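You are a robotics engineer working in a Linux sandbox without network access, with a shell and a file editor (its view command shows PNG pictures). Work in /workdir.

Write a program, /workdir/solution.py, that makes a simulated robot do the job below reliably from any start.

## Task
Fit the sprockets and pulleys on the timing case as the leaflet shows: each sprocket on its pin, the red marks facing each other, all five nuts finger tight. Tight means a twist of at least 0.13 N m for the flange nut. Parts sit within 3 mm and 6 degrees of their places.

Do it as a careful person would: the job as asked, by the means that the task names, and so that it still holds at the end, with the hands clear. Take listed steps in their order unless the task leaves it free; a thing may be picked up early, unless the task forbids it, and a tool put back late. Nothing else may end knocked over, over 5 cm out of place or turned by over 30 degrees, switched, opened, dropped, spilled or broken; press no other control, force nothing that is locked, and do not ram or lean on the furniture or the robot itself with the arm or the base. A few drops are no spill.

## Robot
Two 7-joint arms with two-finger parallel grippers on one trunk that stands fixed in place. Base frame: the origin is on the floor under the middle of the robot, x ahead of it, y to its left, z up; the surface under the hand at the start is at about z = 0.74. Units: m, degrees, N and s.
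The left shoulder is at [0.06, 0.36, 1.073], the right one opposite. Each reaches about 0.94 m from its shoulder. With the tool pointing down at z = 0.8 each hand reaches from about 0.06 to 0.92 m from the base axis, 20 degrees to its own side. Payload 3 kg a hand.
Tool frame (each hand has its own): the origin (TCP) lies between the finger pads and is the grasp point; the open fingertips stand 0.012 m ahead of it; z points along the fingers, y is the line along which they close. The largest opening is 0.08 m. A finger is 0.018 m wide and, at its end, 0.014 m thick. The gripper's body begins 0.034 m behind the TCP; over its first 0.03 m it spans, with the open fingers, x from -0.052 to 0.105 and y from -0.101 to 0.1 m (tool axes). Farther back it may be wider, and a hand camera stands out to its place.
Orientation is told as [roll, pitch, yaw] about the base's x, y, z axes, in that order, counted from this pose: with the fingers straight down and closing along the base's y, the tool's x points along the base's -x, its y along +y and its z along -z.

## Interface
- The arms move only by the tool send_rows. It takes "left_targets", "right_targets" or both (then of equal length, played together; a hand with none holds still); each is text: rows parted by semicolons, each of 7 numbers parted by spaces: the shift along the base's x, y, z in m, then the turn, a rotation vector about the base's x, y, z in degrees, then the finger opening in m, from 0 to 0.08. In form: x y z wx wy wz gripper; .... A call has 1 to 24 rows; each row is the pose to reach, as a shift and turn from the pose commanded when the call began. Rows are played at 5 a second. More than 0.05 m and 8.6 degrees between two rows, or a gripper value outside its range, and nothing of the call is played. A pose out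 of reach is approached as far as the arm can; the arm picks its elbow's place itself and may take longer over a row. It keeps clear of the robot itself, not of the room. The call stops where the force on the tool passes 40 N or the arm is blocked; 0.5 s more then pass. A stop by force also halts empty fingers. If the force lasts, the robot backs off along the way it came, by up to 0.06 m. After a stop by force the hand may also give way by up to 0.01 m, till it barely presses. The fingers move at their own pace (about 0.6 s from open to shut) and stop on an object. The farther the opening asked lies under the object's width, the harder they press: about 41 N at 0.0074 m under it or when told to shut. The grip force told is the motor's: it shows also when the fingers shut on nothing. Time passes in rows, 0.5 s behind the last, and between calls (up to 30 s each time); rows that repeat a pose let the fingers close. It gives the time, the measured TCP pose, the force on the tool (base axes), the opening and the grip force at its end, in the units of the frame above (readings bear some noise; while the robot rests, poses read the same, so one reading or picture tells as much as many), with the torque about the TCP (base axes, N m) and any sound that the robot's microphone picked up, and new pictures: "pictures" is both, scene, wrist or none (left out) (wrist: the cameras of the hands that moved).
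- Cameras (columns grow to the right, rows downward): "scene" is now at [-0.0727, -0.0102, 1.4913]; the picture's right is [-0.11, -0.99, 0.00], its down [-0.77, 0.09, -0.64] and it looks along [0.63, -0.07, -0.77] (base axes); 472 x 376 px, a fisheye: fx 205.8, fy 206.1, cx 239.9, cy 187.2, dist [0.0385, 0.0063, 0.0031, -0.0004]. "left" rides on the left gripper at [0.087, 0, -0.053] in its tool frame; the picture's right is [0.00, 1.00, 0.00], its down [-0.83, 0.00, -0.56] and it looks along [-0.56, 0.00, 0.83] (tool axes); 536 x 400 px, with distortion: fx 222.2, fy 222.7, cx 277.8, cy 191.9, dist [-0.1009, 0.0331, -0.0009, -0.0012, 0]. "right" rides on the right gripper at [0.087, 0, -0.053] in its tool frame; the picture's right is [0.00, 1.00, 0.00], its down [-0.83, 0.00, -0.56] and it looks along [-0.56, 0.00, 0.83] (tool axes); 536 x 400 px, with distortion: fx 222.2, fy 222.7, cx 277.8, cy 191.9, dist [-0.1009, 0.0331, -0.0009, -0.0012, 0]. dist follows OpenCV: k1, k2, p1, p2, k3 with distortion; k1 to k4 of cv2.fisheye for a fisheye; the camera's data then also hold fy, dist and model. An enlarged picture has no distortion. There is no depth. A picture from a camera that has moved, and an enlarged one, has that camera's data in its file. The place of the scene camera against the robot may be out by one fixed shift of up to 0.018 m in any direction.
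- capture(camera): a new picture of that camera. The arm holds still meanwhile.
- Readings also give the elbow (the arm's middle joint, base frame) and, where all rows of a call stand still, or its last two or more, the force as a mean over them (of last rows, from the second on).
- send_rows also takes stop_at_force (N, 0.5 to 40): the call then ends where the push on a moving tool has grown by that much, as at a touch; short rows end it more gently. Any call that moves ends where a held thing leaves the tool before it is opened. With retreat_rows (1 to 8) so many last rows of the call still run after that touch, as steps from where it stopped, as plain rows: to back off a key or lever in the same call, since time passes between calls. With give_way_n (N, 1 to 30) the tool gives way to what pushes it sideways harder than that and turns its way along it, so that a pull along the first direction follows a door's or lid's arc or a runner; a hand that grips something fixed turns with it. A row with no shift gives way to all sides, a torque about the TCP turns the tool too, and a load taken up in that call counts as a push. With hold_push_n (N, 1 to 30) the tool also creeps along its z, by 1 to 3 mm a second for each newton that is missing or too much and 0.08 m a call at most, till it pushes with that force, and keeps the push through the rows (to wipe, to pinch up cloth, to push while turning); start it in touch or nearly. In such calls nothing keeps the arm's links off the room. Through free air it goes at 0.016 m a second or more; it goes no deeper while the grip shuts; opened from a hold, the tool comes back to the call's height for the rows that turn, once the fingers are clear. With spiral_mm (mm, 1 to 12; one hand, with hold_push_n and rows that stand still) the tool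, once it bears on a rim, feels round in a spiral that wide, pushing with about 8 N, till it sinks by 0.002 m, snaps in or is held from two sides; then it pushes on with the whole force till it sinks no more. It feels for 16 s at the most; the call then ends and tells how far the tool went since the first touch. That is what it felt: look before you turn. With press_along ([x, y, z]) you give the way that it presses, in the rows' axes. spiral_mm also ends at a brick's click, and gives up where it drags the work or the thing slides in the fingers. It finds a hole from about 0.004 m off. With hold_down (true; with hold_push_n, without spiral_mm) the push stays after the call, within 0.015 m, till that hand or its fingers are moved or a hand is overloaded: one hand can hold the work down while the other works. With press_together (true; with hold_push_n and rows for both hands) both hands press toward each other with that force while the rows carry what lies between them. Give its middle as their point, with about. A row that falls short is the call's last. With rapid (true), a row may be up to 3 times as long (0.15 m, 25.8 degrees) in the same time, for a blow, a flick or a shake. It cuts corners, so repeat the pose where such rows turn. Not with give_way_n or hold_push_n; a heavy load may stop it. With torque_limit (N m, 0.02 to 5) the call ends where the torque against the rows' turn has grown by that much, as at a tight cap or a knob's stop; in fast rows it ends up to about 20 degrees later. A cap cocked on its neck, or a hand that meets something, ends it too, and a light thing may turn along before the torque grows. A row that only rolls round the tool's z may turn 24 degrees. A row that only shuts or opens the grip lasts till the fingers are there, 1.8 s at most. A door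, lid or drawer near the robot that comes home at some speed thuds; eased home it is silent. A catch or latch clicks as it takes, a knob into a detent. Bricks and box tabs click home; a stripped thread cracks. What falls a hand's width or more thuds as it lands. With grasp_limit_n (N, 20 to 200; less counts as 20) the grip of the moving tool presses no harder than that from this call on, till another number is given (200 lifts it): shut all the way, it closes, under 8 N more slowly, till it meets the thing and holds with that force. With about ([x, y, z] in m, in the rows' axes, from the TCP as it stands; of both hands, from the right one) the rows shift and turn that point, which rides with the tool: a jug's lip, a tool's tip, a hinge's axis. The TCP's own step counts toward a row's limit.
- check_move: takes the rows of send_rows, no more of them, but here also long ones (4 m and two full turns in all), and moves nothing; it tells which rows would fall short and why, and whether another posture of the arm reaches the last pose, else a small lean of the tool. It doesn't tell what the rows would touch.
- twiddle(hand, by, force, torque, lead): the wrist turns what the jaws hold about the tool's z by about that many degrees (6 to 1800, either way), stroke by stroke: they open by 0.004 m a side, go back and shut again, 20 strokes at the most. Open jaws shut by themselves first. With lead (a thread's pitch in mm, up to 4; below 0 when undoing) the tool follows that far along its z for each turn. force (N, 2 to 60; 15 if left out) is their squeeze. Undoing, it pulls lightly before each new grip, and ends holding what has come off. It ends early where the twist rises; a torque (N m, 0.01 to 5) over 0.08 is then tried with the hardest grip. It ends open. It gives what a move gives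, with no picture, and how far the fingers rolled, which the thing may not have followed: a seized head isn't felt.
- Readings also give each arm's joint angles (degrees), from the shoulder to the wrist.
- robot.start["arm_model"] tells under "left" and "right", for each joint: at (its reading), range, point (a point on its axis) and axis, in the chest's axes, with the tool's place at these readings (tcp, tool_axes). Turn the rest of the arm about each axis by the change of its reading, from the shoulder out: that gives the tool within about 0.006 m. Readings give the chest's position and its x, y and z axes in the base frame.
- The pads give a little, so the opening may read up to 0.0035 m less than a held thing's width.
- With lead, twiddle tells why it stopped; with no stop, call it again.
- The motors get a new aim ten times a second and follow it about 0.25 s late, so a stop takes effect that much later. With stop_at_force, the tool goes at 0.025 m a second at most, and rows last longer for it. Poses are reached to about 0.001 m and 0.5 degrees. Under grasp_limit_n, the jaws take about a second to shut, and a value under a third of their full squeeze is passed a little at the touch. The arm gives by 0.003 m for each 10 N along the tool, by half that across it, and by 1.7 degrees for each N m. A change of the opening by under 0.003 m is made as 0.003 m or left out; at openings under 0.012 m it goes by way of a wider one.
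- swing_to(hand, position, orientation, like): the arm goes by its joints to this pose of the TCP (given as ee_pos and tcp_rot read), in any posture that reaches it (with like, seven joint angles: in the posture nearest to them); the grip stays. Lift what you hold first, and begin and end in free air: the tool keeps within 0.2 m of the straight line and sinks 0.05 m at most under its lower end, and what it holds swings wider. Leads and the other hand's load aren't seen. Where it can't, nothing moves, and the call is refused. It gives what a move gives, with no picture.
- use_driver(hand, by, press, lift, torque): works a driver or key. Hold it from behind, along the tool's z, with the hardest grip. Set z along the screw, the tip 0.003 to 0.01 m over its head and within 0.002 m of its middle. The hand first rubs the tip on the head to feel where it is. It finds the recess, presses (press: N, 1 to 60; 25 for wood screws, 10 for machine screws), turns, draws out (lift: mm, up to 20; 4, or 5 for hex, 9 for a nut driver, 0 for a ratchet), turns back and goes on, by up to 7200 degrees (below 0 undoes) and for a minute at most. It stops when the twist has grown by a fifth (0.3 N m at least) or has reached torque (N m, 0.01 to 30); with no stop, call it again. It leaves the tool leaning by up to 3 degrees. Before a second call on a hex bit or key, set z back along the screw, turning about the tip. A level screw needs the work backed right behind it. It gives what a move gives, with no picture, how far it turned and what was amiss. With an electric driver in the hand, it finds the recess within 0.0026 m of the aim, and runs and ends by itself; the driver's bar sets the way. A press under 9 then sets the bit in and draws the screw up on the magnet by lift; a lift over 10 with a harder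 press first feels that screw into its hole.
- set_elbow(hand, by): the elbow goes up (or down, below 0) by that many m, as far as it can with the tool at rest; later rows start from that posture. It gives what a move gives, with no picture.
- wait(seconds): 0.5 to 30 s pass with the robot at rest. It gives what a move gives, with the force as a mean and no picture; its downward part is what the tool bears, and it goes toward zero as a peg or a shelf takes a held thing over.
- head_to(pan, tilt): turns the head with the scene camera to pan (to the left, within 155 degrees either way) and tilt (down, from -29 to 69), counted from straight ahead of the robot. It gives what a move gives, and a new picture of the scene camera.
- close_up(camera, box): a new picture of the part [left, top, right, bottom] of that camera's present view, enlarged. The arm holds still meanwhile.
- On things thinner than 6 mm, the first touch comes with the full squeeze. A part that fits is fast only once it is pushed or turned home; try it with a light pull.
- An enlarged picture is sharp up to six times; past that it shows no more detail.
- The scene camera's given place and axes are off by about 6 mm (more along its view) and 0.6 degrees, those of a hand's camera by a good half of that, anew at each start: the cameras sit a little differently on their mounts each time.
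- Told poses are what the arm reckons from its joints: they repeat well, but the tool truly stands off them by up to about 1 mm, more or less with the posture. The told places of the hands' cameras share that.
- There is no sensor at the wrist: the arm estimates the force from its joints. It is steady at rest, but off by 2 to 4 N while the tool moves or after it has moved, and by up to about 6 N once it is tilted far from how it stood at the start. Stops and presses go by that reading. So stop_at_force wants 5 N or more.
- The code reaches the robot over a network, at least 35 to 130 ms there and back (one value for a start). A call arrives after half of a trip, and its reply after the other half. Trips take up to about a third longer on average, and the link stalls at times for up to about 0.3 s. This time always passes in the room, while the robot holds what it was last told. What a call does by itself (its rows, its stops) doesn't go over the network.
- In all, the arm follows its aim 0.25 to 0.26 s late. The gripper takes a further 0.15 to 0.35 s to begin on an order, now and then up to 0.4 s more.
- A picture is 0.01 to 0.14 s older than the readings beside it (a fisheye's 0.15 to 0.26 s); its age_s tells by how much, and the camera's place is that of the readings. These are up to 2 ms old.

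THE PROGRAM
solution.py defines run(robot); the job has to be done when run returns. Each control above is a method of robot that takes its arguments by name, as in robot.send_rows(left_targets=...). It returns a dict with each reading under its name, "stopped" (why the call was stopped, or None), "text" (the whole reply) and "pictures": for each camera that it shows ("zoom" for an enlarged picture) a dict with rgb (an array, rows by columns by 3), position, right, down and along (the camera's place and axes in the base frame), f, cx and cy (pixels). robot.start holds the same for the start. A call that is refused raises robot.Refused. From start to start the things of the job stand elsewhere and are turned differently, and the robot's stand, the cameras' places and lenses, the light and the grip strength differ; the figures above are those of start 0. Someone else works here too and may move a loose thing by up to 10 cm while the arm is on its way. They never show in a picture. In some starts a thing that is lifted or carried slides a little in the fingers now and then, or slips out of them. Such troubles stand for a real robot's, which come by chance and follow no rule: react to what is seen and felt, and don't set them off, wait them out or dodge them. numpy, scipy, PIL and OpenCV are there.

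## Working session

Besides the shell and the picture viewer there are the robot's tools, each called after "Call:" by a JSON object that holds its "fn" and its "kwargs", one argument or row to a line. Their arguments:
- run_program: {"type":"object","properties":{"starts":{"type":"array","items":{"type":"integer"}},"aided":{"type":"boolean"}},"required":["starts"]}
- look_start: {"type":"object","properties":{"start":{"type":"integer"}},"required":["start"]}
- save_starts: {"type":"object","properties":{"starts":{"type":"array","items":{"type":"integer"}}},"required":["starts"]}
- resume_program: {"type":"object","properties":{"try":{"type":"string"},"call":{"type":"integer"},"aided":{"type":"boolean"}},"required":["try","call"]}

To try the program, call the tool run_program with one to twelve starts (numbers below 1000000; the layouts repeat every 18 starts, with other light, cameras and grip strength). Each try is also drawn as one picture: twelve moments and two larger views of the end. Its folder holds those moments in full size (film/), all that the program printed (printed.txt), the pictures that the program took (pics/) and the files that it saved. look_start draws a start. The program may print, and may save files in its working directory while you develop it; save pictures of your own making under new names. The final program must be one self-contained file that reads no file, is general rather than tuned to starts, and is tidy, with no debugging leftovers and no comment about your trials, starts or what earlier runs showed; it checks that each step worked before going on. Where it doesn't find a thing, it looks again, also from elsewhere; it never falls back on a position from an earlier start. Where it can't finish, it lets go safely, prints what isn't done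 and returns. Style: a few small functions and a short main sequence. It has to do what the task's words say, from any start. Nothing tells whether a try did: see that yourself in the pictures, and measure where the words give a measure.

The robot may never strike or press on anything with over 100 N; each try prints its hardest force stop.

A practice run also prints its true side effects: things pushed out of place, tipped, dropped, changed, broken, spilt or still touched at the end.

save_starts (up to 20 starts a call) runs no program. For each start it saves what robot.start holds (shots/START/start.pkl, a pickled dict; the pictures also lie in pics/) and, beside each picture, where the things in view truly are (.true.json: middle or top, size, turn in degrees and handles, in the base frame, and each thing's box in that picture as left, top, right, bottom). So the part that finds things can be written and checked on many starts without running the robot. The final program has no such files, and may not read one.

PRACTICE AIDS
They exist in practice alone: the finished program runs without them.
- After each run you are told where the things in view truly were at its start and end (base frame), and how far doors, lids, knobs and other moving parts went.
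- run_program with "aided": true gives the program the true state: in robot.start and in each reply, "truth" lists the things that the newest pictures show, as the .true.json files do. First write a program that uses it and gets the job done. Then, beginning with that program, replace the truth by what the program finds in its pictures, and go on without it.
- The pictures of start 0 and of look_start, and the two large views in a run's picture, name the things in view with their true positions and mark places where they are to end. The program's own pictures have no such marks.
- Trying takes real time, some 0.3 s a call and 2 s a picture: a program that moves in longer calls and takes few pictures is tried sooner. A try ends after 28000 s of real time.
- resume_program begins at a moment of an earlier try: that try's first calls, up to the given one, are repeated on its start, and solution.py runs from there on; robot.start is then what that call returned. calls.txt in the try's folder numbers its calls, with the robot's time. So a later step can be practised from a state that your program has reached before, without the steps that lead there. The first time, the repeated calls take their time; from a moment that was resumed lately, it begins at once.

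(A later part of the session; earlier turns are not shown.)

View /workdir/pics/t.png

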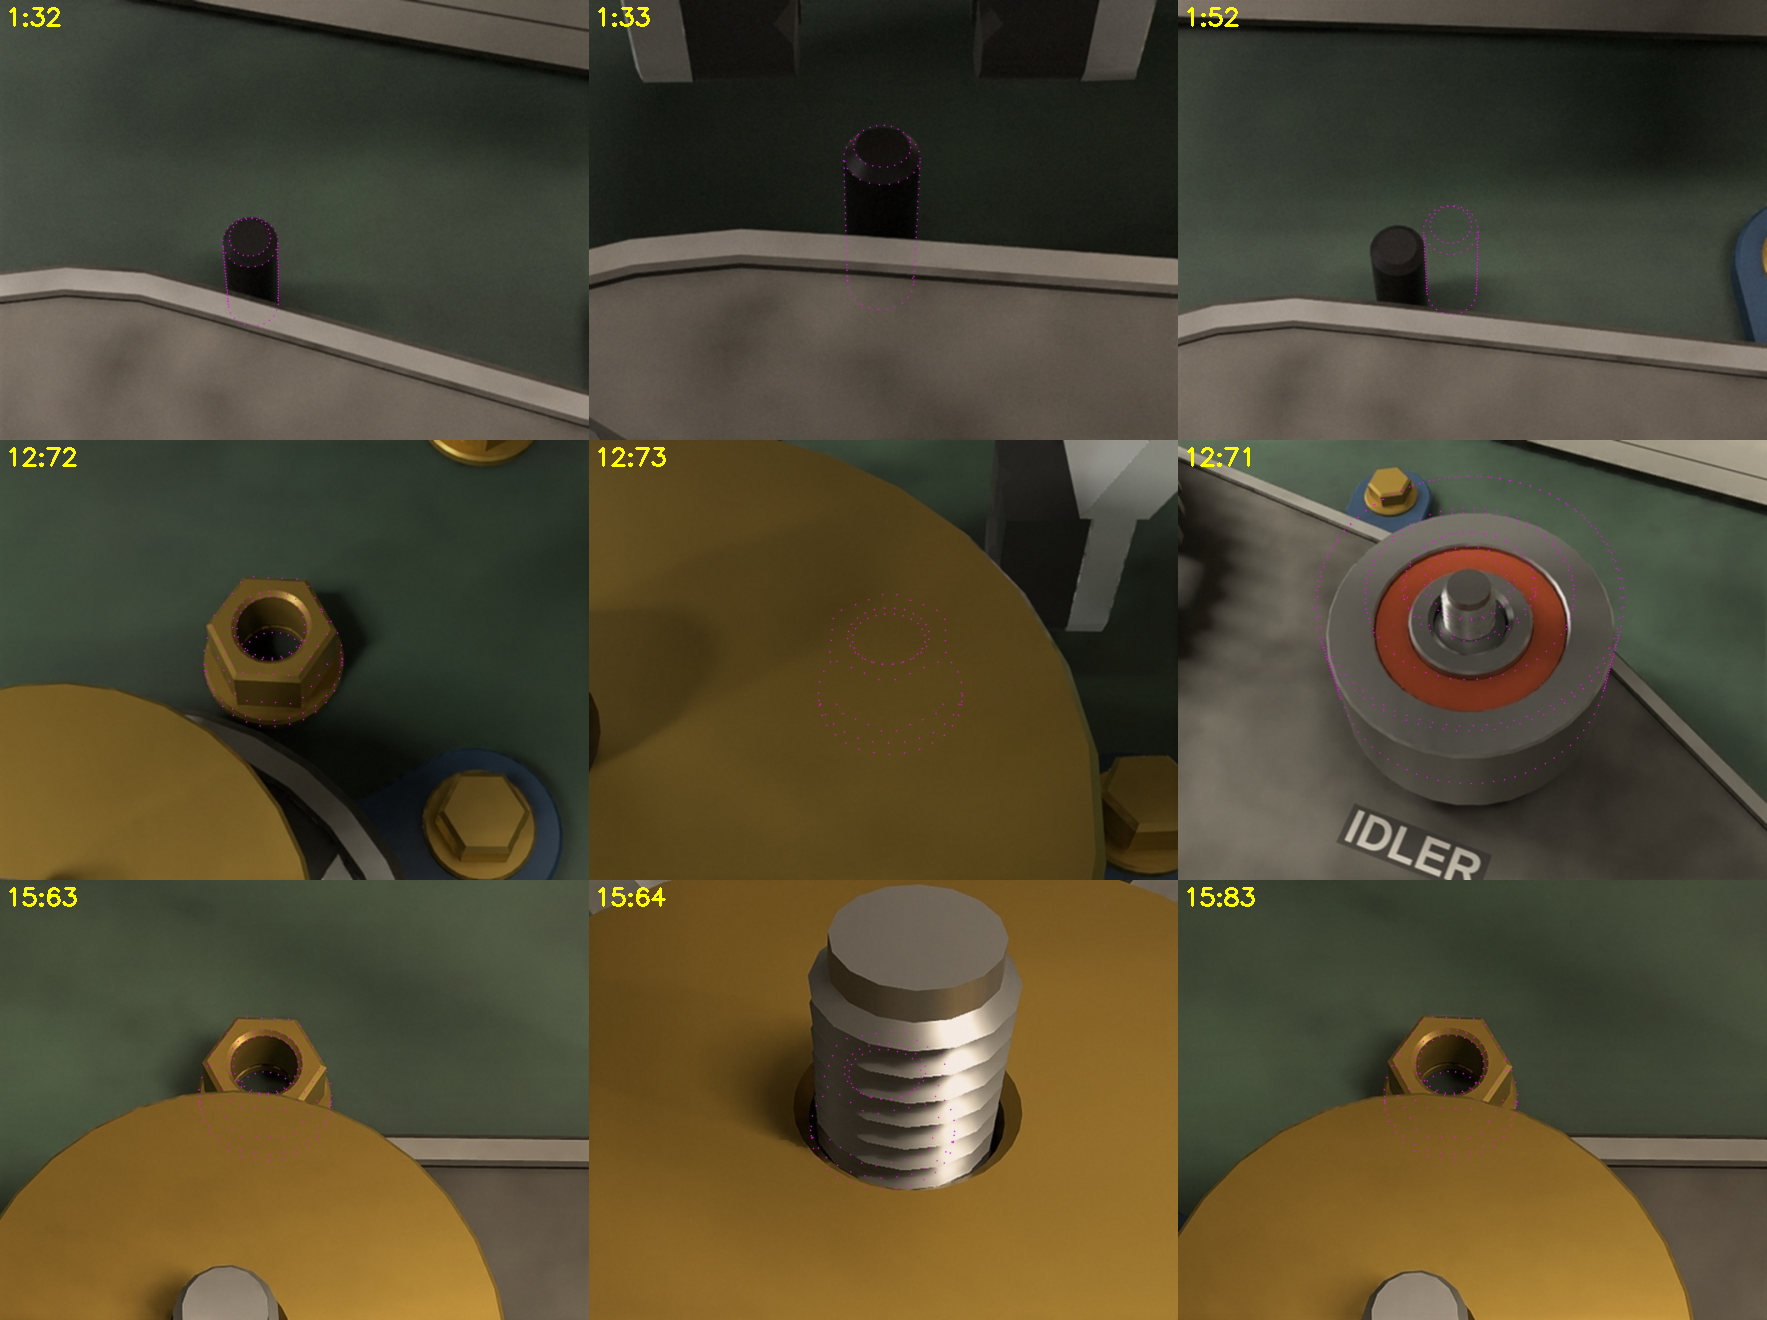

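```bash
cd /workdir; f(){ sed 's/^ *//; s/  */ /g; s/ tall \[.*//' | cut -c1-190; }; sed -n '/CHOOSE cam sprocket->far/,/CARRY cam sprocket->far cam True/p' runs/016_start2/log.txt | grep -v " 10[89][0-9]\.[0-9 ]*\] \[" | f | head -100
```

```text
140.9 199 c86 CHOOSE cam sprocket->far cam [ 681.28 278.81 741.39 -111.25 0. ] left grasp [ 0. 0. 27.5 150. 0. ] open 55 put [ 667.64 113.44 768.61 -179.88 0. ] direct True
142.0 199 c87 send l 1 [680.7 279.3 871.3] [-0.1, 0.1, 0.0] F [1.1, -0.5, -1.4] g54.6 
143.9 201 c88 send l 6 [681.3 279.4 858.9] [0.0, -0.3, 39.0] F [-0.6, 0.5, -0.9] g54.6 
145.5 202 c89 send l 5 [680.8 279.5 787.7] [0.0, -0.2, 38.9] F [-0.3, -0.4, -1.0] g54.6 
146.8 203 c90 send l 4 [680.8 279.5 787.8] [0.0, -0.2, 38.9] F [-0.2, -0.4, -0.9] g54.6 
148.2 204 c91 send l 4 [681.3 278.9 789. ] [0.0, -0.3, 38.9] F [0.3, -0.8, -1.1] g54.6 
148.2 205 c92 align v029 standing 4 [ 681.43 279.12 741.39 -111.25 0. ] d [0.15 0.31 0. 0. 0. ] share 0.78
148.2 205 c92 align v029 standing 5 [ 681.39 279.05 741.39 -111.4 0. ] d [-0.05 -0.07 0. -0.16 0. ] share 0.79
150.3 207 c93 send l 7 [682. 279.2 769. ] [0.0, -0.3, 38.9] F [-0.7, 0.1, 0.9] g54.6 {'stop_at_force': 10} 
151.7 208 c94 send l 2 [681.8 279. 769. ] [0.0, -0.3, 38.9] F [0.4, -0.5, -0.6] g45.6 
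151.7 208 c94 truth cam sprocket [680. 277. 755.] -110.0 tilt 0
153.5 210 c95 send l 6 [681.5 278.9 871.8] [-0.1, -0.4, 38.9] F [-1.2, 0.9, -1.8] g35.7 STOP stopped in row 6 (left hand): the held thing left the tool 
153.5 210 c95 truth cam sprocket [681. 273. 755.] -115.0 tilt 0
153.5 210 c95 TROUBLE in carry the left hand was stopped: stopped in row 6 (left hand): the held thing left the tool; the commanded pose is now the measured one
156.5 212 c96 send l 12 [ 464.9 -135.4 872.3] [0.3, 0.2, -50.8] F [-1.1, 2.6, -2.3] g0.0 
156.5 212 c96 truth guide rest [ 767. -370. 747.] -114.0 tilt 0
157.8 213 c97 send l 4 [ 465. -135. 782.9] [0.1, 0.1, -50.6] F [-0.1, 0.6, -1.3] g0.0 
159.6 214 c98 send l 6 [ 464.8 -135.5 766.2] [0.2, 0.1, -50.6] F [-0.5, 1.3, -0.4] g0.0 {'stop_at_force': 6} 
161.0 215 c99 send l 2 [ 464.8 -135.5 766.2] [0.2, 0.1, -50.6] F [-0.5, 1.3, -0.4] g6.0 
162.9 217 c100 send l 7 [ 464.8 -135.1 859.6] [0.1, 0.1, -50.6] F [-0.2, 0.5, 0.6] g6.0 
164.1 217 c101 send l 2 [ 464.8 -135.2 859.6] [0.1, 0.1, -50.6] F [-0.2, 0.4, 0.6] g12.9 
165.2 218 c102 send l 3 [ 464.8 -135.1 859.6] [0.1, 0.1, -50.6] F [-0.2, 0.5, 0.5] g12.9 
168.1 220 c105 send l 1 [ 464.9 -134.9 871.7] [0.2, 0.1, -50.6] F [1.0, -0.5, -2.1] g12.9 
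189.3 249 c122 FIND_PARTS cam s(452,204) cam s(681,273) idler(674,-153) tensi(600,-281) belt (766,-371) sproc(628,441) sproc(634,385) crank(737,-500) flang(394,-37) flang(836,-214) flang(535
204.1 259 c124 send l 16 [681.5 272.8 859.6] [-0.2, 0.0, 0.1] F [-0.1, -2.0, 1.6] g55.2 
204.1 260 c125 align v038 standing 4 [681.97 273.69 741.39 0. 0. ] d [0.58 0.73 0. 0. 0. ] share 0.74
204.1 260 c125 align v038 standing 5 [ 681.99 273.67 741.39 -115.97 0. ] d [ 0.02 -0.02 0. 1.03 0. ] share 0.77
204.1 260 c125 CHOOSE cam sprocket->far cam [ 681.99 273.67 741.39 -115.97 0. ] left grasp [ 0. 0. 27.5 150. 0. ] open 55 put [ 667.64 113.44 768.61 -179.88 0. ] direct True
205.5 261 c126 send l 1 [681.5 272.8 872.4] [-0.2, 0.0, 0.2] F [1.9, -0.4, -2.9] g55.2 
207.0 262 c127 send l 5 [682.5 274.1 859.8] [0.0, 0.0, 34.4] F [-0.4, 0.5, -0.3] g55.2 
208.6 263 c128 send l 5 [681.5 273.7 788.2] [0.0, 0.0, 34.2] F [-0.2, 1.0, -1.3] g55.2 
208.6 264 c129 align v039 standing 4 [ 681.82 274.01 741.39 -115.97 0. ] d [-0.17 0.34 0. 0. 0. ] share 0.76
208.6 265 c129 align v039 standing 5 [ 681.79 273.95 741.39 -116.02 0. ] d [-0.03 -0.06 0. -0.04 0. ] share 0.77
210.6 266 c130 send l 6 [682. 273.9 768.9] [0.0, 0.0, 34.2] F [-0.3, -1.0, -0.2] g55.2 {'stop_at_force': 10} 
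211.9 267 c131 send l 2 [681.9 273.9 768.9] [0.0, 0.0, 34.2] F [0.1, -1.1, 0.2] g45.6 
213.7 270 c132 send l 6 [681.8 273.5 872.3] [0.0, 0.0, 34.2] F [-0.8, 0.3, -3.3] g45.6 
213.7 270 c132 truth cam sprocket [680. 272. 858.] -115.0 tilt 0
216.4 274 c133 send l 11 [668.8 113.6 872.1] [-0.2, 0.0, -29.7] F [0.4, -0.4, -3.7] g45.6 
216.4 274 c133 truth cam sprocket [667. 113. 858.] -178.0 tilt 0
216.4 275 c134 align v040 in_hand 5 [ 0. -0.33 27.53 151.02 0.21] d [ 0. -0.33 0.02 1.02 0.21] share 0.77
217.9 276 c135 send l 4 [668.2 113.8 845.7] [-0.1, -0.1, -28.7] F [-0.6, 0.6, -3.0] g45.6 
217.9 276 c135 truth cam sprocket [667. 114. 832.] -177.0 tilt 0
220.8 281 c136 send l 12 [669.1 113.1 803.5] [0.0, -0.3, -28.6] F [-0.8, -1.1, 2.0] g45.6 {'stop_at_force': 14} STOP stopped in row 12 (left hand): touch 
220.8 281 c136 truth cam sprocket [667. 113. 783.] 180.0 tilt 0
222.0 284 c137 send l 3 [669. 113.2 803.5] [0.0, -0.4, -28.7] F [0.2, -1.0, -2.2] g45.6 {'stop_at_force': 14} STOP stopped in row 3 (left hand): touch 
223.2 286 c138 send l 3 [669. 113.2 803.5] [0.0, -0.1, -23.7] F [0.4, -1.0, 3.6] g45.6 {'hold_push_n': 6} 
223.2 286 c138 truth drive pin [651. 113. 768.] -98.0 tilt 2
224.6 290 c139 send l 4 [668.5 112.4 803.3] [-0.2, -0.1, -33.8] F [1.3, -3.3, 3.3] g45.6 {'hold_push_n': 6} 
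224.6 290 c139 truth drive pin [651. 113. 768.] -102.0 tilt 3
225.9 293 c140 send l 4 [668.6 113.5 803.2] [0.0, -0.2, -20.0] F [3.2, -4.3, 3.2] g45.6 {'hold_push_n': 6} 
225.9 293 c140 truth drive pin [651. 112. 768.] -101.0 tilt 5
227.4 296 c141 send l 5 [668. 112.8 803.1] [0.1, 0.1, -37.4] F [2.9, -4.3, 3.6] g45.6 {'hold_push_n': 6} 
227.4 296 c141 truth drive pin [651. 114. 768.] -106.0 tilt 6
227.4 296 c141 truth cam sprocket [667. 113. 783.] 172.0 tilt 1
228.6 299 c142 send l 3 [668.1 112.8 802.3] [0.2, -0.1, -32.8] F [-1.8, -0.3, -2.3] g45.6 {'stop_at_force': 14} STOP stopped in row 3 (left hand): touch 
228.6 299 c142 truth drive pin [651. 113. 768.] -104.0 tilt 4
229.9 302 c143 send l 4 [668.5 113.3 802.2] [0.0, -0.2, -24.4] F [-2.0, -1.9, 2.5] g45.6 {'hold_push_n': 6} 
229.9 302 c143 truth drive pin [651. 112. 768.] -100.0 tilt 1
231.3 305 c144 send l 4 [668.1 112.9 802.1] [-0.1, 0.0, -33.4] F [-0.2, -4.6, 4.2] g45.6 {'hold_push_n': 6} 
232.6 308 c145 send l 4 [668.2 113.7 801.9] [0.1, 0.0, -19.7] F [-0.8, -2.9, 3.3] g45.6 {'hold_push_n': 6} 
232.6 308 c145 truth drive pin [651. 112. 768.] -97.0 tilt 6
234.2 312 c146 send l 5 [668.3 112.9 801.9] [-0.2, 0.0, -37.5] F [-3.3, -5.7, 3.9] g45.6 {'hold_push_n': 6} 
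234.2 312 c146 truth drive pin [651. 114. 768.] -105.0 tilt 7
234.2 312 c146 truth cam sprocket [667. 112. 783.] 171.0 tilt 0
235.3 314 c147 send l 3 [668.1 112.8 800.9] [0.0, 0.0, -33.2] F [-2.6, -2.9, -1.9] g45.6 {'stop_at_force': 14} STOP stopped in row 3 (left hand): touch 
236.7 318 c148 send l 4 [668.4 113.7 801. ] [0.0, -0.4, -24.1] F [-2.2, -2.8, 2.0] g45.6 {'hold_push_n': 6} 
238.0 322 c149 send l 4 [668.4 112.9 801. ] [0.1, -0.1, -33.2] F [-2.7, -3.8, 3.7] g45.6 {'hold_push_n': 6} 
239.4 325 c150 send l 4 [668.3 113.7 800.9] [0.0, 0.1, -20.0] F [-2.4, -3.0, 6.6] g45.6 {'hold_push_n': 6} 
240.9 329 c151 send l 5 [667.9 112.6 800.8] [0.0, 0.0, -37.4] F [-2.3, -4.5, 3.9] g45.6 {'hold_push_n': 6} 
242.1 331 c152 send l 3 [668. 112.9 800.5] [0.1, -0.2, -33.4] F [0.5, -1.2, -3.5] g45.6 {'stop_at_force': 14} STOP stopped in row 3 (left hand): touch 
243.4 335 c153 send l 4 [668.3 113.4 800.2] [0.0, 0.1, -24.1] F [-2.3, -2.6, 3.7] g45.6 {'hold_push_n': 6} 
244.8 338 c154 send l 4 [668.3 112.9 800.1] [-0.1, -0.1, -33.5] F [-4.1, 0.1, 2.8] g45.6 {'hold_push_n': 6} 
246.1 341 c155 send l 4 [668.1 113.6 800.1] [0.1, -0.1, -19.9] F [-3.4, -4.8, 3.6] g45.6 {'hold_push_n': 6} 
247.7 345 c156 send l 5 [668. 112.5 800.1] [-0.1, 0.1, -37.2] F [-4.6, -3.3, 4.6] g45.6 {'hold_push_n': 6} 
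248.8 347 c157 send l 3 [668.2 112.7 799.9] [0.0, -0.2, -33.6] F [-1.5, -1.2, -0.5] g45.6 {'stop_at_force': 14} STOP stopped in row 3 (left hand): touch 
250.1 352 c158 send l 4 [668.5 113.6 799.7] [-0.1, 0.1, -24.1] F [-3.6, -1.1, 5.1] g45.6 {'hold_push_n': 6} 
251.5 355 c159 send l 4 [668.5 112.8 799.7] [0.0, 0.0, -33.8] F [-4.5, -2.7, 3.2] g45.6 {'hold_push_n': 6} 
252.8 359 c160 send l 4 [668.1 113.6 799.8] [0.0, 0.0, -19.7] F [-2.1, -3.4, 5.2] g45.6 {'hold_push_n': 6} 
254.4 362 c161 send l 5 [668.1 112.8 799.6] [-0.2, -0.2, -37.6] F [-0.6, -6.1, 4.0] g45.6 {'hold_push_n': 6} 
254.4 362 c161 TROUBLE in carry it does not go home
255.7 365 c162 send l 3 [668.3 115.5 868.2] [0.1, 0.1, -38.1] F [1.8, -1.3, -3.5] g45.6 
255.7 365 c162 truth cam sprocket [668. 115. 852.] 171.0 tilt 2
256.5 367 c163 send l 1 [668.3 113.1 871.7] [0.3, -0.4, -37.7] F [0.3, 0.2, -3.4] g45.6 
256.5 367 c163 truth cam sprocket [668. 113. 855.] 171.0 tilt 2
258.8 371 c164 send l 9 [ 465.6 -134.5 872.5] [0.2, -0.1, -50.8] F [1.9, 1.6, -1.6] g45.6 
258.8 371 c164 truth cam sprocket [ 465. -135. 856.] 158.0 tilt 2
260.2 374 c165 send l 4 [ 464.7 -134.6 783.1] [0.2, -0.2, -50.8] F [-0.1, 1.3, -3.8] g45.6 
260.2 374 c165 truth cam sprocket [ 464. -135. 767.] 158.0 tilt 2
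262.0 377 c166 send l 6 [ 465.3 -134.7 771.5] [0.1, -0.1, -50.8] F [0.8, -0.6, -4.7] g45.6 {'stop_at_force': 6} STOP stopped in row 6 (left hand): touch 
262.0 377 c166 truth cam sprocket [ 464. -135. 755.] 158.0 tilt 0
263.4 380 c167 send l 2 [ 464.4 -134.6 771.7] [0.1, -0.2, -50.8] F [1.7, 0.2, -1.7] g52.5 
263.4 380 c167 truth cam sprocket [ 463. -134. 755.] 158.0 tilt 0
265.3 381 c168 send l 7 [ 463.3 -134.9 859.7] [0.1, -0.1, -50.8] F [1.6, 0.2, -0.4] g52.5 
266.7 383 c169 send l 2 [ 463.3 -134.9 859.7] [0.1, -0.1, -50.8] F [1.5, 0.1, -0.2] g59.7 
267.8 384 c170 send l 3 [ 463.3 -134.9 859.7] [0.1, -0.1, -50.8] F [1.6, 0.1, -0.4] g59.7 
270.7 386 c173 send l 1 [ 463.5 -134.6 871.6] [0.1, -0.1, -50.8] F [0.7, 1.8, -0.9] g59.7 
291.0 423 c190 FIND_PARTS cam s(464,-135) cam s(452,204) idler(673,-153) tensi(599,-281) belt (766,-370) sproc(634,385) sproc(628,441) crank(736,-500) flang(534,-462) flang(836,-214) flang(4
306.0 435 c191 send r 22 [442.9 120.5 887.7] [0.2, 0.0, 158.5] F [0.8, 1.0, 1.2] g54.9 
307.8 437 c192 send r 6 [451.8 204. 859.9] [-0.3, 0.0, 179.9] F [1.2, -0.2, 0.5] g54.9 
307.8 438 c193 align v049 standing 4 [450.46 203.55 739.82 0. 0. ] d [-1.62 -0.11 0. 0. 0. ] share 0.68
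```

```bash
cd /workdir; f(){ sed 's/^ *//; s/  */ /g; s/ tall \[.*//' | cut -c1-190; }; sed -n '/CHOOSE crank/,/TROUBLE in carry/p' runs/016_start13/log.txt | f | head -42; echo; grep -B14 -A14 "TROUBLE in carry the left hand was stopped" runs/016_start2/log.txt | f | tail -29; echo;  grep -B6 "TROUBLE in carry it has been" runs/016_start2/log.txt | f; grep -B4 "TROUBLE in carry none" runs/016_start2/log.txt | f; grep FIND_PARTS runs/016_start2/log.txt | tail -1
```

```text
326.7 421 c199 CHOOSE crank sprocket->crank [ 619.41 -117.85 741.17 68.75 0. ] left grasp [ 0. 0. 24. -40. 0.] open 61 put [659.83 -62.26 767.85 -90.06 0. ] direct True
327.9 423 c200 send l 1 [ 617. -118.7 871.8] [-0.2, 0.2, 38.6] F [-0.4, -0.4, 0.5] g60.8 
328.9 423 c201 send l 2 [ 619.3 -118. 858.9] [-0.2, 0.2, 28.9] F [0.6, -0.4, -0.3] g60.8 
330.4 425 c202 send l 5 [ 619.5 -117.5 783.7] [-0.2, 0.2, 28.9] F [0.1, 0.0, -0.5] g60.8 
330.4 426 c203 align v057 standing 2 [ 619.23 -118.06 741.17 68.75 0. ] d [-0.18 -0.22 0. 0. 0. ] share 0.81
330.4 426 c203 align v057 standing 3 [ 619.15 -118.3 741.17 68.43 0. ] d [-0.08 -0.23 0. -0.32 0. ] share 0.81
332.4 429 c204 send l 6 [ 619.3 -118.4 765.4] [-0.2, 0.2, 28.9] F [0.7, -1.7, 0.7] g60.8 {'stop_at_force': 10} 
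334.3 431 c205 send l 2 [ 619.5 -118.6 765.7] [0.0, 0.1, 28.9] F [0.4, -1.7, 1.7] g51.5 
334.3 431 c205 truth crank sprocket [ 619. -119. 753.] 67.0 tilt 0
336.1 436 c206 send l 6 [ 619.1 -118.5 871.8] [0.0, 0.2, 28.9] F [0.9, 1.4, -4.0] g51.5 
336.1 436 c206 truth crank sprocket [ 618. -119. 859.] 67.0 tilt 0
341.1 445 c207 send l 22 [661.3 -62.5 871.9] [0.2, 0.0, -130.0] F [0.6, -1.2, -3.6] g51.5 
341.1 445 c207 truth crank sprocket [661. -63. 859.] -92.0 tilt 1
342.0 447 c208 send l 2 [661.6 -62.1 872. ] [0.2, 0.0, -129.8] F [1.1, -1.2, -4.0] g51.5 
342.0 448 c209 align v058 in_hand 3 [ 0.03 0.61 24.65 -38. -0.49] d [ 0.03 0.61 0.12 2. -0.49] share 0.90
343.5 450 c210 send l 4 [661.6 -62.7 837.7] [-0.1, 0.2, -128.0] F [-0.3, 0.2, -3.5] g51.5 
343.5 450 c210 truth crank sprocket [661. -63. 825.] -90.0 tilt 0
345.6 454 c211 send l 11 [661.2 -62.2 815.9] [-0.2, 0.2, -128.0] F [-0.2, 0.9, -1.8] g51.5 {'stop_at_force': 14} STOP stopped in row 8 (left hand): touch 
345.6 454 c211 truth crank sprocket [661. -63. 803.] -90.0 tilt 0
346.8 456 c212 send l 6 [661.3 -62.2 815.9] [-0.4, 0.1, -128.0] F [-0.2, 0.7, -2.3] g51.5 {'stop_at_force': 14} STOP stopped in row 3 (left hand): touch 
348.0 458 c213 send l 3 [661.4 -62.4 816.5] [0.3, -0.1, -122.9] F [-5.0, 3.0, 2.7] g51.5 {'hold_push_n': 6} 
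348.0 458 c213 truth crank sprocket [661. -63. 804.] -85.0 tilt 1
349.3 461 c214 send l 4 [661.3 -62.6 816.4] [0.0, -0.1, -133.5] F [-3.1, 3.9, 2.3] g51.5 {'hold_push_n': 6} 
350.9 464 c215 send l 5 [661.6 -62.6 816.4] [-0.2, 0.1, -117.7] F [-5.3, 4.8, 3.3] g51.5 {'hold_push_n': 6} 
350.9 464 c215 truth crank sprocket [661. -63. 804.] -80.0 tilt 0
352.5 467 c216 send l 5 [661.2 -62.7 816.5] [0.3, -0.1, -138.1] F [-7.7, 3.4, 3.4] g51.5 {'hold_push_n': 6} 
353.9 470 c217 send l 6 [662.7 -61.8 817. ] [-0.2, -0.2, -134.8] F [-1.8, 1.5, 0.2] g51.5 {'stop_at_force': 14} STOP stopped in row 3 (left hand): touch 
353.9 470 c217 truth crank sprocket [662. -62. 804.] -97.0 tilt 1
355.2 472 c218 send l 4 [661.6 -62.5 816.6] [0.2, 0.3, -122.5] F [-2.9, 4.2, 2.7] g51.5 {'hold_push_n': 6} 
356.6 474 c219 send l 4 [661.4 -62.7 816.4] [-0.2, 0.3, -132.9] F [-2.8, 5.3, 3.8] g51.5 {'hold_push_n': 6} 
358.0 476 c220 send l 4 [661.7 -62.2 816.4] [0.1, -0.1, -118.3] F [-3.4, 2.8, 2.4] g51.5 {'hold_push_n': 6} 
359.5 478 c221 send l 5 [661.6 -62.7 816.5] [-0.2, -0.2, -138.0] F [-4.3, 4.0, 1.1] g51.5 {'hold_push_n': 6} 
359.5 478 c221 truth crank sprocket [661. -64. 804.] -100.0 tilt 1
360.7 480 c222 send l 6 [661.4 -62.2 816.2] [0.1, -0.4, -136.3] F [0.5, 0.5, -4.4] g51.5 {'stop_at_force': 14} STOP stopped in row 3 (left hand): touch 
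362.0 482 c223 send l 4 [661.5 -62.1 815.7] [-0.4, 0.0, -123.2] F [-5.6, 4.5, 3.2] g51.5 {'hold_push_n': 6} 
363.4 484 c224 send l 4 [661.2 -62.3 816. ] [0.1, 0.2, -132.7] F [-4.3, 3.9, 2.5] g51.5 {'hold_push_n': 6} 
364.8 486 c225 send l 4 [661.9 -62.1 816.5] [-0.1, -0.1, -118.3] F [-5.6, 5.2, 2.4] g51.5 {'hold_push_n': 6} 
366.3 488 c226 send l 5 [661.5 -63. 816.6] [-0.1, 0.0, -138.1] F [-5.3, 3.1, 3.7] g51.5 {'hold_push_n': 6} 
366.3 488 c226 truth crank sprocket [661. -64. 804.] -100.0 tilt 0
367.5 490 c227 send l 6 [661.2 -62.3 816.3] [-0.1, -0.1, -135.5] F [-2.1, 0.4, -1.2] g51.5 {'stop_at_force': 14} STOP stopped in row 3 (left hand): touch 
368.9 492 c228 send l 4 [662.2 -62.7 816.6] [-0.3, 0.0, -123.3] F [-4.1, 2.0, 1.9] g51.5 {'hold_push_n': 6} 
368.9 492 c228 truth crank sprocket [662. -63. 804.] -85.0 tilt 0

618.7 811 c389 send l 17 [451.9 77.2 859.6] [0.1, 0.1, -10.0] F [1.2, 2.9, -0.5] g25.8 
618.7 812 c390 align v093 standing 2 [454.32 76.76 741.39 0. 0. ] d [ 2.18 -1.12 0. 0. 0. ] share 0.53
618.7 812 c390 align v093 standing 3 [ 454.4 76.74 741.39 -173.24 0. ] d [ 0.08 -0.01 0. 0.76 0. ] share 0.65
618.7 812 c390 CHOOSE flange nut->far cam [ 454.4 76.74 741.39 -173.24 0. ] left grasp [ 0. 0. 16.5 160. 0. ] open 26 put [ 667.64 113.44 803.61 -179.88 0. ] direct True
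619.9 813 c391 send l 1 [452. 77.3 871.6] [0.1, 0.1, -10.0] F [0.7, -0.8, 0.6] g25.8 
620.7 814 c392 send l 1 [454.6 76.6 859.3] [0.1, 0.1, -13.3] F [0.0, -0.5, -0.1] g25.8 
622.4 815 c393 send l 6 [454.1 77. 771.2] [0.2, 0.1, -13.3] F [0.7, -0.6, 0.6] g25.8 
622.4 816 c394 align v094 standing 2 [ 454.24 76.61 741.39 -173.24 0. ] d [-0.16 -0.14 0. 0. 0. ] share 0.55
622.4 816 c394 align v094 standing 3 [454.17 76.55 741.39 4.29 0. ] d [-0.06 -0.05 0. 0.53 0. ] share 0.60
624.2 817 c395 send l 5 [454. 76.4 757.8] [0.2, 0.1, -13.3] F [-0.4, 0.7, 1.8] g25.8 {'stop_at_force': 10} 
625.5 818 c396 send l 2 [454. 76.3 757.9] [0.1, 0.1, -13.3] F [-0.5, 0.7, 1.8] g16.5 
625.5 818 c396 truth flange nut [454. 76. 747.] -102.0 tilt 0
626.9 820 c397 send l 6 [454.1 76.7 854.9] [0.1, 0.0, -13.3] F [-1.0, 2.7, -1.3] g0.0 STOP stopped in row 6 (left hand): the held thing left the tool 
626.9 820 c397 truth flange nut [490. -1. 751.] -64.0 tilt 92
626.9 820 c397 TROUBLE in carry the left hand was stopped: stopped in row 6 (left hand): the held thing left the tool; the commanded pose is now the measured one
628.1 821 c398 send l 2 [454.3 76.6 854.7] [0.2, 0.1, -13.3] F [-2.3, 2.9, 0.4] g6.0 
628.1 821 c398 truth flange nut [491. 1. 750.] -68.0 tilt 103
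629.2 822 c399 send l 3 [454.4 76.4 860.7] [0.2, 0.1, -13.3] F [0.1, 0.4, -1.8] g6.0 
630.4 823 c400 send r 2 [ 349.5 -539.6 1090. ] [-0.3, -0.3, 0.2] F [1.5, -0.1, 1.3] g69.9 
631.5 823 c401 send r 3 [ 349.5 -539.6 1090. ] [-0.3, -0.3, 0.2] F [1.4, -0.1, 1.3] g69.9 
632.3 824 c402 send l 1 [454.3 76.9 871.7] [0.2, 0.1, -13.2] F [-0.6, -0.5, -2.0] g6.0 
634.4 826 c403 send l 8 [ 454.9 194.9 1090.1] [0.0, 0.2, 0.1] F [0.1, 0.4, 0.4] g6.0 
636.6 828 c405 send l 8 [ 725.3 194.5 1089.7] [0.1, 0.3, 0.0] F [0.5, 1.8, -1.4] g6.0 
639.0 830 c407 send l 9 [ 724.7 495.4 1090.5] [0.0, 0.2, 0.0] F [0.4, -0.8, -0.5] g6.0 
641.2 833 c409 send l 8 [ 454.8 494.8 1090.1] [0.1, 0.1, 0.1] F [0.2, -0.8, -1.6] g6.0 
642.5 835 c411 send l 3 [ 349.8 539.3 1090. ] [0.0, 0.0, 0.1] F [1.8, 1.4, 0.5] g6.0 
645.7 837 c412 send r 13 [ 454.7 -94.6 1089.5] [-0.4, -0.2, 0.2] F [2.1, -0.2, 0.3] g69.9 
648.1 840 c414 send r 8 [ 724.3 -94.9 1090. ] [-0.3, -0.3, 0.2] F [1.4, 0.7, 0.1] g69.9 
650.6 842 c416 send r 9 [ 724.6 -394.2 1090. ] [-0.2, -0.3, 0.3] F [0.8, -0.5, 0.4] g69.9 

355.8 487 c220 send r 1 [ 463.2 -134.2 872.3] [0.0, -0.1, 29.9] F [0.6, 0.2, 0.5] g54.9 
359.9 490 c221 send r 18 [ 463.1 -134.5 859.8] [0.0, -0.2, 158.9] F [1.7, -0.2, 1.3] g54.9 
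361.5 494 c222 send r 5 [ 463.2 -135.1 787.2] [0.0, -0.2, 158.7] F [1.7, 0.9, 1.0] g54.9 
361.5 494 c222 truth cam sprocket [ 429. -229. 755.] 163.0 tilt 0
361.5 494 c223 align v055 standing 4 [ 462.33 -136.07 739.82 159.04 0. ] d [-1.05 -1.33 0. 0. 0. ] share 0.03
361.5 495 c223 align v055 standing 5 [ 462.91 -135.92 739.82 258.06 0. ] d [0.58 0.15 0. 0.02 0. ] share 0.03
361.5 495 c223 TROUBLE in carry it has been moved
839.1 1053 c522 align v121 standing 2 [544.19 -4.41 805.81 0.1 0. ] d [ 0.02 0.01 -0.02 0. 0. ] share 0.28
839.1 1053 c522 align v121 standing 3 [544.28 -4.34 805.54 -58.44 0. ] d [ 0.09 0.07 -0.27 -1.54 0. ] share 0.28
839.1 1053 c522 CARRY flange nut->tensioner True
839.1 1055 c522 TROUBLE in choose none can be reached
839.1 1055 c522 TROUBLE in carry none can be reached
  652.8   848 c419  FIND_PARTS flang(836,-214) flang(394,-37) flang(439,-421) flang(535,-465) flang(491,0) tall [(array([ 808., -752.], dtype=float32), array([1090., -422.], dtype=float32)), (array([ 774., -165.], dtype=float32), array([981., 250.], dtype=float32)), (array([ 830., -608.], dtype=float32), array([1019., -468.], dtype=float32))]
```

```bash
cd /workdir; f(){ sed 's/^ *//; s/  */ /g; s/ tall \[.*//' | cut -c1-330; }; for s in 3 13 4 5 14; do echo == $s; sed -n '/CHOOSE flange nut->idler/,$p' runs/016_start$s/log.txt | grep -A22 in_hand | f | grep -v "truth [^f]" | head -18; done
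```

```text
== 3
604.5 842 c364 align v089 in_hand 3 [ 0.03 -0.09 16.89 29.95 -0.62] d [ 0.03 -0.09 0.11 -0.05 -0.62] share 0.53
606.3 845 c365 send r 5 [675.6 82. 823.7] [-0.2, 0.0, 30.0] F [0.7, 0.1, 1.9] g16.2 
606.3 845 c365 truth flange nut [676. 82. 815.] -60.0 tilt 0
607.7 846 c366 send r 4 [675.5 83.1 823.7] [-0.2, 0.0, 30.0] F [1.2, -0.3, 1.6] g16.2 
607.7 846 c366 truth flange nut [676. 83. 815.] -60.0 tilt 0
609.1 848 c367 send r 4 [675.5 83.1 823.7] [-0.2, 0.0, 30.0] F [1.2, -0.3, 1.7] g16.2 
610.3 850 c368 send r 3 [675.2 82.9 818.8] [0.0, -0.1, 30.0] F [0.9, 2.6, 3.5] g16.2 {'stop_at_force': 8} 
610.3 850 c368 truth flange nut [676. 83. 810.] -60.0 tilt 0
614.6 857 c369 send r 2 [675.2 82.9 818.8] [-0.1, -0.4, 30.0] F [1.5, 0.9, 1.3] g16.2 {'hold_push_n': 8, 'spiral_mm': 3} STOP stopped in row 2 (right hand): it sank and bears again, or is held from two sides ['the right tool went since the first touch: [0.0, 0.0, 0.0]']
676.7 924 c370 twid r 1 [675.8 82.5 813.5] [-0.1, -0.7, -70.8] F [1.0, -0.3, 0.7] g26.7 {'hand': 'right', 'by': 1080, 'lead': 1.5, 'torque': 0.3} ['fingers rolled: 1000.0', 'strokes: 7']
676.7 924 c370 truth flange nut [676. 83. 806.] 19.0 tilt 0
738.5 993 c371 twid r 1 [676.1 82.6 809.8] [-0.4, -0.4, -71.3] F [0.9, 0.7, 0.2] g27.8 {'hand': 'right', 'by': 1080, 'lead': 1.5, 'torque': 0.3} ['fingers rolled: 900.0', 'strokes: 6']
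738.5 993 c371 truth flange nut [676. 83. 802.] -161.0 tilt 0
805.4 1056 c372 twid r 1 [675.7 83.3 808.6] [-0.4, -0.3, -71.7] F [1.5, 1.6, 0.6] g27.5 {'hand': 'right', 'by': 1080, 'lead': 1.5, 'torque': 0.3} ['fingers rolled: 900.0', 'strokes: 6']
805.4 1056 c372 truth flange nut [676. 83. 801.] -60.0 tilt 0
875.9 1135 c373 twid r 1 [675.1 82.9 808.1] [0.0, 0.2, -72.5] F [1.1, 0.5, 0.7] g29.4 {'hand': 'right', 'by': 1080, 'lead': 1.5, 'torque': 0.3} ['fingers rolled: 900.0', 'strokes: 6']
875.9 1135 c373 TROUBLE in carry it does not come tight
877.2 1137 c374 send l 2 [ 350.1 539.7 1089.9] [-0.2, 0.1, 0.0] F [-0.6, 0.6, 2.0] g40.5 
== 13
721.3 962 c452 align v103 in_hand 3 [-0.24 -0.19 16.75 89.15 0.15] d [-0.24 -0.19 -0.22 -0.85 0.15] share 0.57
723.3 964 c453 send r 5 [724.9 32.2 823.4] [0.1, 0.2, 29.4] F [1.1, -0.2, -1.3] g16.6 
723.3 964 c453 truth flange nut [725. 33. 815.] 61.0 tilt 0
724.5 966 c454 send r 3 [725.5 31.6 818.4] [0.1, 0.1, 29.4] F [1.2, -0.3, 0.9] g16.6 {'stop_at_force': 8} STOP stopped in row 3 (right hand): touch 
724.5 966 c454 truth flange nut [726. 33. 810.] 60.0 tilt 0
731.4 977 c455 send r 2 [725.5 31.6 818.2] [-0.3, 0.1, 29.5] F [-0.2, 0.0, 1.7] g16.6 {'hold_push_n': 8, 'spiral_mm': 3} STOP stopped in row 2 (right hand): it sank and bears again, or is held from two sides ['the right tool went since the first touch: [0.0, 0.0, -0.0001]']
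792.2 1035 c456 twid r 1 [726.3 32.2 814.4] [-0.5, -0.1, -90.9] F [1.4, -0.2, -0.8] g26.6 {'hand': 'right', 'by': 1080, 'lead': 1.5, 'torque': 0.3} ['fingers rolled: 1020.0', 'strokes: 7']
792.2 1035 c456 truth flange nut [726. 33. 805.] 119.0 tilt 0
861.6 1119 c457 twid r 1 [726.2 32. 810.5] [0.2, 0.4, -91.3] F [1.1, 0.1, -1.3] g26.6 {'hand': 'right', 'by': 1080, 'lead': 1.5, 'torque': 0.3} ['fingers rolled: 1080.0', 'strokes: 7']
861.6 1119 c457 truth flange nut [726. 33. 801.] 119.0 tilt 0
929.2 1187 c458 twid r 1 [726.4 31.2 810.8] [0.3, 0.2, -90.5] F [1.2, 1.6, 0.0] g26.6 {'hand': 'right', 'by': 1080, 'lead': 1.5, 'torque': 0.3} ['fingers rolled: 900.0', 'strokes: 6']
997.9 1263 c459 twid r 1 [726.3 31.8 810.5] [0.0, 0.2, -89.6] F [0.6, 0.4, -1.3] g27.7 {'hand': 'right', 'by': 1080, 'lead': 1.5, 'torque': 0.3} ['fingers rolled: 900.0', 'strokes: 6']
997.9 1263 c459 TROUBLE in carry it does not come tight
999.3 1265 c460 send l 2 [ 350. 539.4 1090. ] [0.1, 0.0, -0.1] F [-0.1, 0.1, -2.0] g40.3 
1000.5 1266 c461 send l 3 [ 350. 539.4 1090. ] [0.1, 0.0, -0.1] F [-0.1, 0.1, -2.0] g40.3 
1001.7 1267 c462 send r 3 [725.8 32. 872. ] [0.0, 0.2, -89.6] F [2.3, 1.0, -0.6] g27.7 
1005.9 1270 c463 send r 18 [450.1 -0. 871.5] [0.3, -0.1, 42.6] F [2.9, 1.2, 0.6] g27.7 
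1007.2 1271 c464 send r 4 [449.5 -0.3 771.2] [-0.1, -0.1, 42.5] F [1.2, 1.1, -0.1] g27.7 
== 4
554.8 717 c358 align v082 in_hand 3 [-0.34 0.44 16.28 90.21 -0.11] d [-0.34 0.44 -0.29 0.21 -0.11] share 0.52
556.4 720 c359 send r 5 [726.3 -67.5 823.6] [0.1, 0.0, 20.4] F [-1.5, 1.1, 0.5] g16.2 
556.4 720 c359 truth flange nut [725. -68. 814.] -69.0 tilt 0
557.7 723 c360 send r 3 [726.7 -66.9 819.4] [0.1, 0.1, 20.4] F [-2.9, -0.6, 4.6] g16.2 {'stop_at_force': 8} 
557.7 723 c360 truth flange nut [726. -67. 810.] -69.0 tilt 0
561.7 729 c361 send r 2 [726.7 -67. 819.3] [0.1, -0.1, 20.4] F [-1.6, -0.2, 1.1] g16.2 {'hold_push_n': 8, 'spiral_mm': 3} STOP stopped in row 2 (right hand): it sank and bears again, or is held from two sides ['the right tool went since the first touch: [0.0, 0.0, -0.0001]']
623.6 796 c362 twid r 1 [725.9 -67. 815.2] [0.2, -0.4, -90.3] F [0.6, 0.7, -1.7] g26.6 {'hand': 'right', 'by': 1080, 'lead': 1.5, 'torque': 0.3} ['fingers rolled: 1010.0', 'strokes: 7']
623.6 796 c362 truth flange nut [726. -67. 805.] 0.0 tilt 0
683.8 860 c363 twid r 1 [726. -66.9 811.3] [-0.4, -0.7, -90.8] F [-0.5, 0.8, -2.1] g26.6 {'hand': 'right', 'by': 1080, 'lead': 1.5, 'torque': 0.3} ['fingers rolled: 900.0', 'strokes: 6']
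683.8 860 c363 truth flange nut [726. -67. 802.] 179.0 tilt 0
748.2 923 c364 twid r 1 [726. -67.5 809.5] [0.5, 0.7, 127.2] F [-0.3, 1.5, -2.0] g27.7 {'hand': 'right', 'by': 1080, 'lead': 1.5, 'torque': 0.3} STOP the twist at the wrist rose to the torque asked for ['fingers rolled: 441.0', 'strokes: 7']
748.2 923 c364 truth flange nut [726. -67. 801.] -69.0 tilt 0
749.4 925 c365 send r 2 [726. -67.5 809.5] [0.5, 0.7, 127.2] F [-0.3, 1.5, -1.9] g34.6 
750.9 926 c366 send r 5 [726.1 -66.9 859.9] [0.3, 0.7, 127.2] F [0.4, 0.8, -1.6] g34.6 
750.9 927 c367 align v083 standing 2 [726.93 -67.54 793.95 0.1 0. ] d [-0.08 0.13 0.22 0. 0. ] share 0.54
750.9 927 c367 align v083 standing 3 [726.75 -67.67 794.11 110.59 0. ] d [-0.18 -0.13 0.16 -0.51 0. ] share 0.58
750.9 927 c367 align v083 standing 2 [726.89 -67.71 797.03 0.1 0. ] d [-0.12 -0.04 -0.7 0. 0. ] share 0.29
750.9 927 c367 align v083 standing 3 [ 726.94 -67.78 795.98 -117.11 0. ] d [ 0.06 -0.07 -1.05 -0.21 0. ] share 0.30
== 5
569.2 793 c357 align v080 in_hand 3 [ -1.05 -0.39 16.33 -210.48 0.41] d [-1.05 -0.39 -0.34 -0.48 0.41] share 0.46
571.0 795 c358 send r 5 [676.6 -67.7 823.9] [0.2, 0.2, 19.7] F [-0.2, 0.2, -0.5] g16.3 
571.0 795 c358 truth flange nut [676. -68. 814.] -10.0 tilt 0
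572.2 797 c359 send r 3 [676.4 -67.2 819.2] [0.2, 0.2, 19.7] F [-2.4, -0.2, 3.7] g16.3 {'stop_at_force': 8} 
572.2 797 c359 truth flange nut [676. -67. 810.] -10.0 tilt 0
576.2 804 c360 send r 2 [676.4 -67.2 819.2] [0.1, 0.0, 19.7] F [-0.7, 0.4, -0.3] g16.3 {'hold_push_n': 8, 'spiral_mm': 3} STOP stopped in row 2 (right hand): it sank and bears again, or is held from two sides ['the right tool went since the first touch: [0.0, 0.0, 0.0]']
637.2 873 c361 twid r 1 [676. -67.3 815. ] [0.4, -0.6, -100.7] F [0.7, 0.8, -0.2] g26.6 {'hand': 'right', 'by': 1080, 'lead': 1.5, 'torque': 0.3} ['fingers rolled: 1020.0', 'strokes: 7']
637.2 873 c361 truth flange nut [676. -67. 805.] 50.0 tilt 0
697.0 940 c362 twid r 1 [676. -66.8 811.9] [-0.4, -1.2, -101.0] F [0.7, -0.4, -0.2] g26.6 {'hand': 'right', 'by': 1080, 'lead': 1.5, 'torque': 0.3} ['fingers rolled: 900.0', 'strokes: 6']
697.0 940 c362 truth flange nut [676. -67. 802.] -131.0 tilt 0
732.8 981 c363 twid r 1 [676.2 -67.3 811.3] [-1.2, -0.7, -41.9] F [0.1, -0.1, -0.6] g27.4 {'hand': 'right', 'by': 1080, 'lead': 1.5, 'torque': 0.3} STOP the twist at the wrist rose to the torque asked for ['fingers rolled: 300.0', 'strokes: 4']
732.8 981 c363 truth flange nut [676. -67. 801.] -10.0 tilt 0
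734.0 982 c364 send r 2 [676.2 -67.3 811.4] [-1.2, -0.7, -41.9] F [0.0, -0.2, -0.6] g34.6 
735.6 984 c365 send r 5 [675.8 -67.2 859.7] [0.0, -0.8, -41.9] F [-0.1, 0.6, -0.7] g34.6 
735.6 985 c366 align v081 standing 2 [677.28 -66.76 793.47 0.04 0. ] d [ 0.01 -0.05 -0.06 0. 0. ] share 0.42
735.6 985 c366 align v081 standing 3 [677.32 -66.71 794.33 170.19 0. ] d [ 0.04 0.06 0.86 -0.85 0. ] share 0.53
735.6 985 c366 align v081 standing 2 [677.41 -66.58 797.57 0.04 0. ] d [0.14 0.13 0.03 0. 0. ] share 0.25
735.6 985 c366 align v081 standing 3 [ 677.57 -66.41 797.45 -125.72 0. ] d [ 0.17 0.17 -0.11 0.24 0. ] share 0.24
== 14
538.7 701 c328 align v079 in_hand 3 [ -0.62 -0.49 16.55 149.59 -0.22] d [-0.62 -0.49 -0.32 -0.41 -0.22] share 0.54
540.5 704 c329 send r 5 [724.7 32.5 824.7] [0.1, 0.3, 29.9] F [0.0, 0.3, 0.4] g16.5 
540.5 704 c329 truth flange nut [725. 33. 815.] 119.0 tilt 0
541.7 706 c330 send r 3 [725.2 32.5 819.8] [0.0, 0.3, 29.9] F [-1.6, -1.3, 4.3] g16.5 {'stop_at_force': 8} 
541.7 706 c330 truth flange nut [726. 33. 810.] 119.0 tilt 0
545.9 713 c331 send r 2 [725.2 32.4 819.7] [0.1, 0.0, 29.9] F [0.6, 0.4, 0.8] g16.5 {'hold_push_n': 8, 'spiral_mm': 3} STOP stopped in row 2 (right hand): it sank and bears again, or is held from two sides ['the right tool went since the first touch: [0.0, 0.0, -0.0001]']
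606.7 787 c332 twid r 1 [726. 33.4 815.7] [0.3, -0.2, -80.6] F [0.7, 0.0, -0.7] g26.6 {'hand': 'right', 'by': 1080, 'lead': 1.5, 'torque': 0.3} ['fingers rolled: 1010.0', 'strokes: 7']
606.7 787 c332 truth flange nut [726. 33. 805.] -170.0 tilt 0
665.8 851 c333 twid r 1 [725.9 33.1 812.1] [-0.3, -0.5, -81.1] F [-0.3, 1.1, -0.1] g27.7 {'hand': 'right', 'by': 1080, 'lead': 1.5, 'torque': 0.3} ['fingers rolled: 900.0', 'strokes: 6']
665.8 851 c333 truth flange nut [726. 33. 802.] 9.0 tilt 0
720.9 907 c334 twid r 1 [726.2 33. 810.3] [0.0, 0.3, 23.4] F [0.1, 0.7, 0.5] g27.1 {'hand': 'right', 'by': 1080, 'lead': 1.5, 'torque': 0.3} STOP the twist at the wrist rose to the torque asked for ['fingers rolled: 456.0', 'strokes: 6']
720.9 907 c334 truth flange nut [726. 33. 801.] 119.0 tilt 0
722.3 908 c335 send r 2 [726.2 33. 810.3] [0.0, 0.3, 23.4] F [0.1, 0.8, 0.5] g34.1 
723.8 909 c336 send r 5 [726.3 33.5 860.6] [0.0, 0.3, 23.4] F [-0.5, 0.8, 0.3] g34.1 
723.8 910 c337 align v080 standing 2 [725.1 33.1 793.93 0.03 0. ] d [ 0.04 -0.09 0.1 0. 0. ] share 0.43
723.8 910 c337 align v080 standing 3 [725.12 33.14 793.79 -60.28 0. ] d [ 0.02 0.04 -0.14 -0.31 0. ] share 0.41
723.8 910 c337 align v080 standing 2 [725. 33.1 797.09 0.03 0. ] d [-0.07 -0.1 -0.74 0. 0. ] share 0.29
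723.8 910 c337 align v080 standing 3 [725. 33.11 796.92 53.46 0. ] d [ 0. 0.01 -0.17 -0.57 0. ] share 0.23
```

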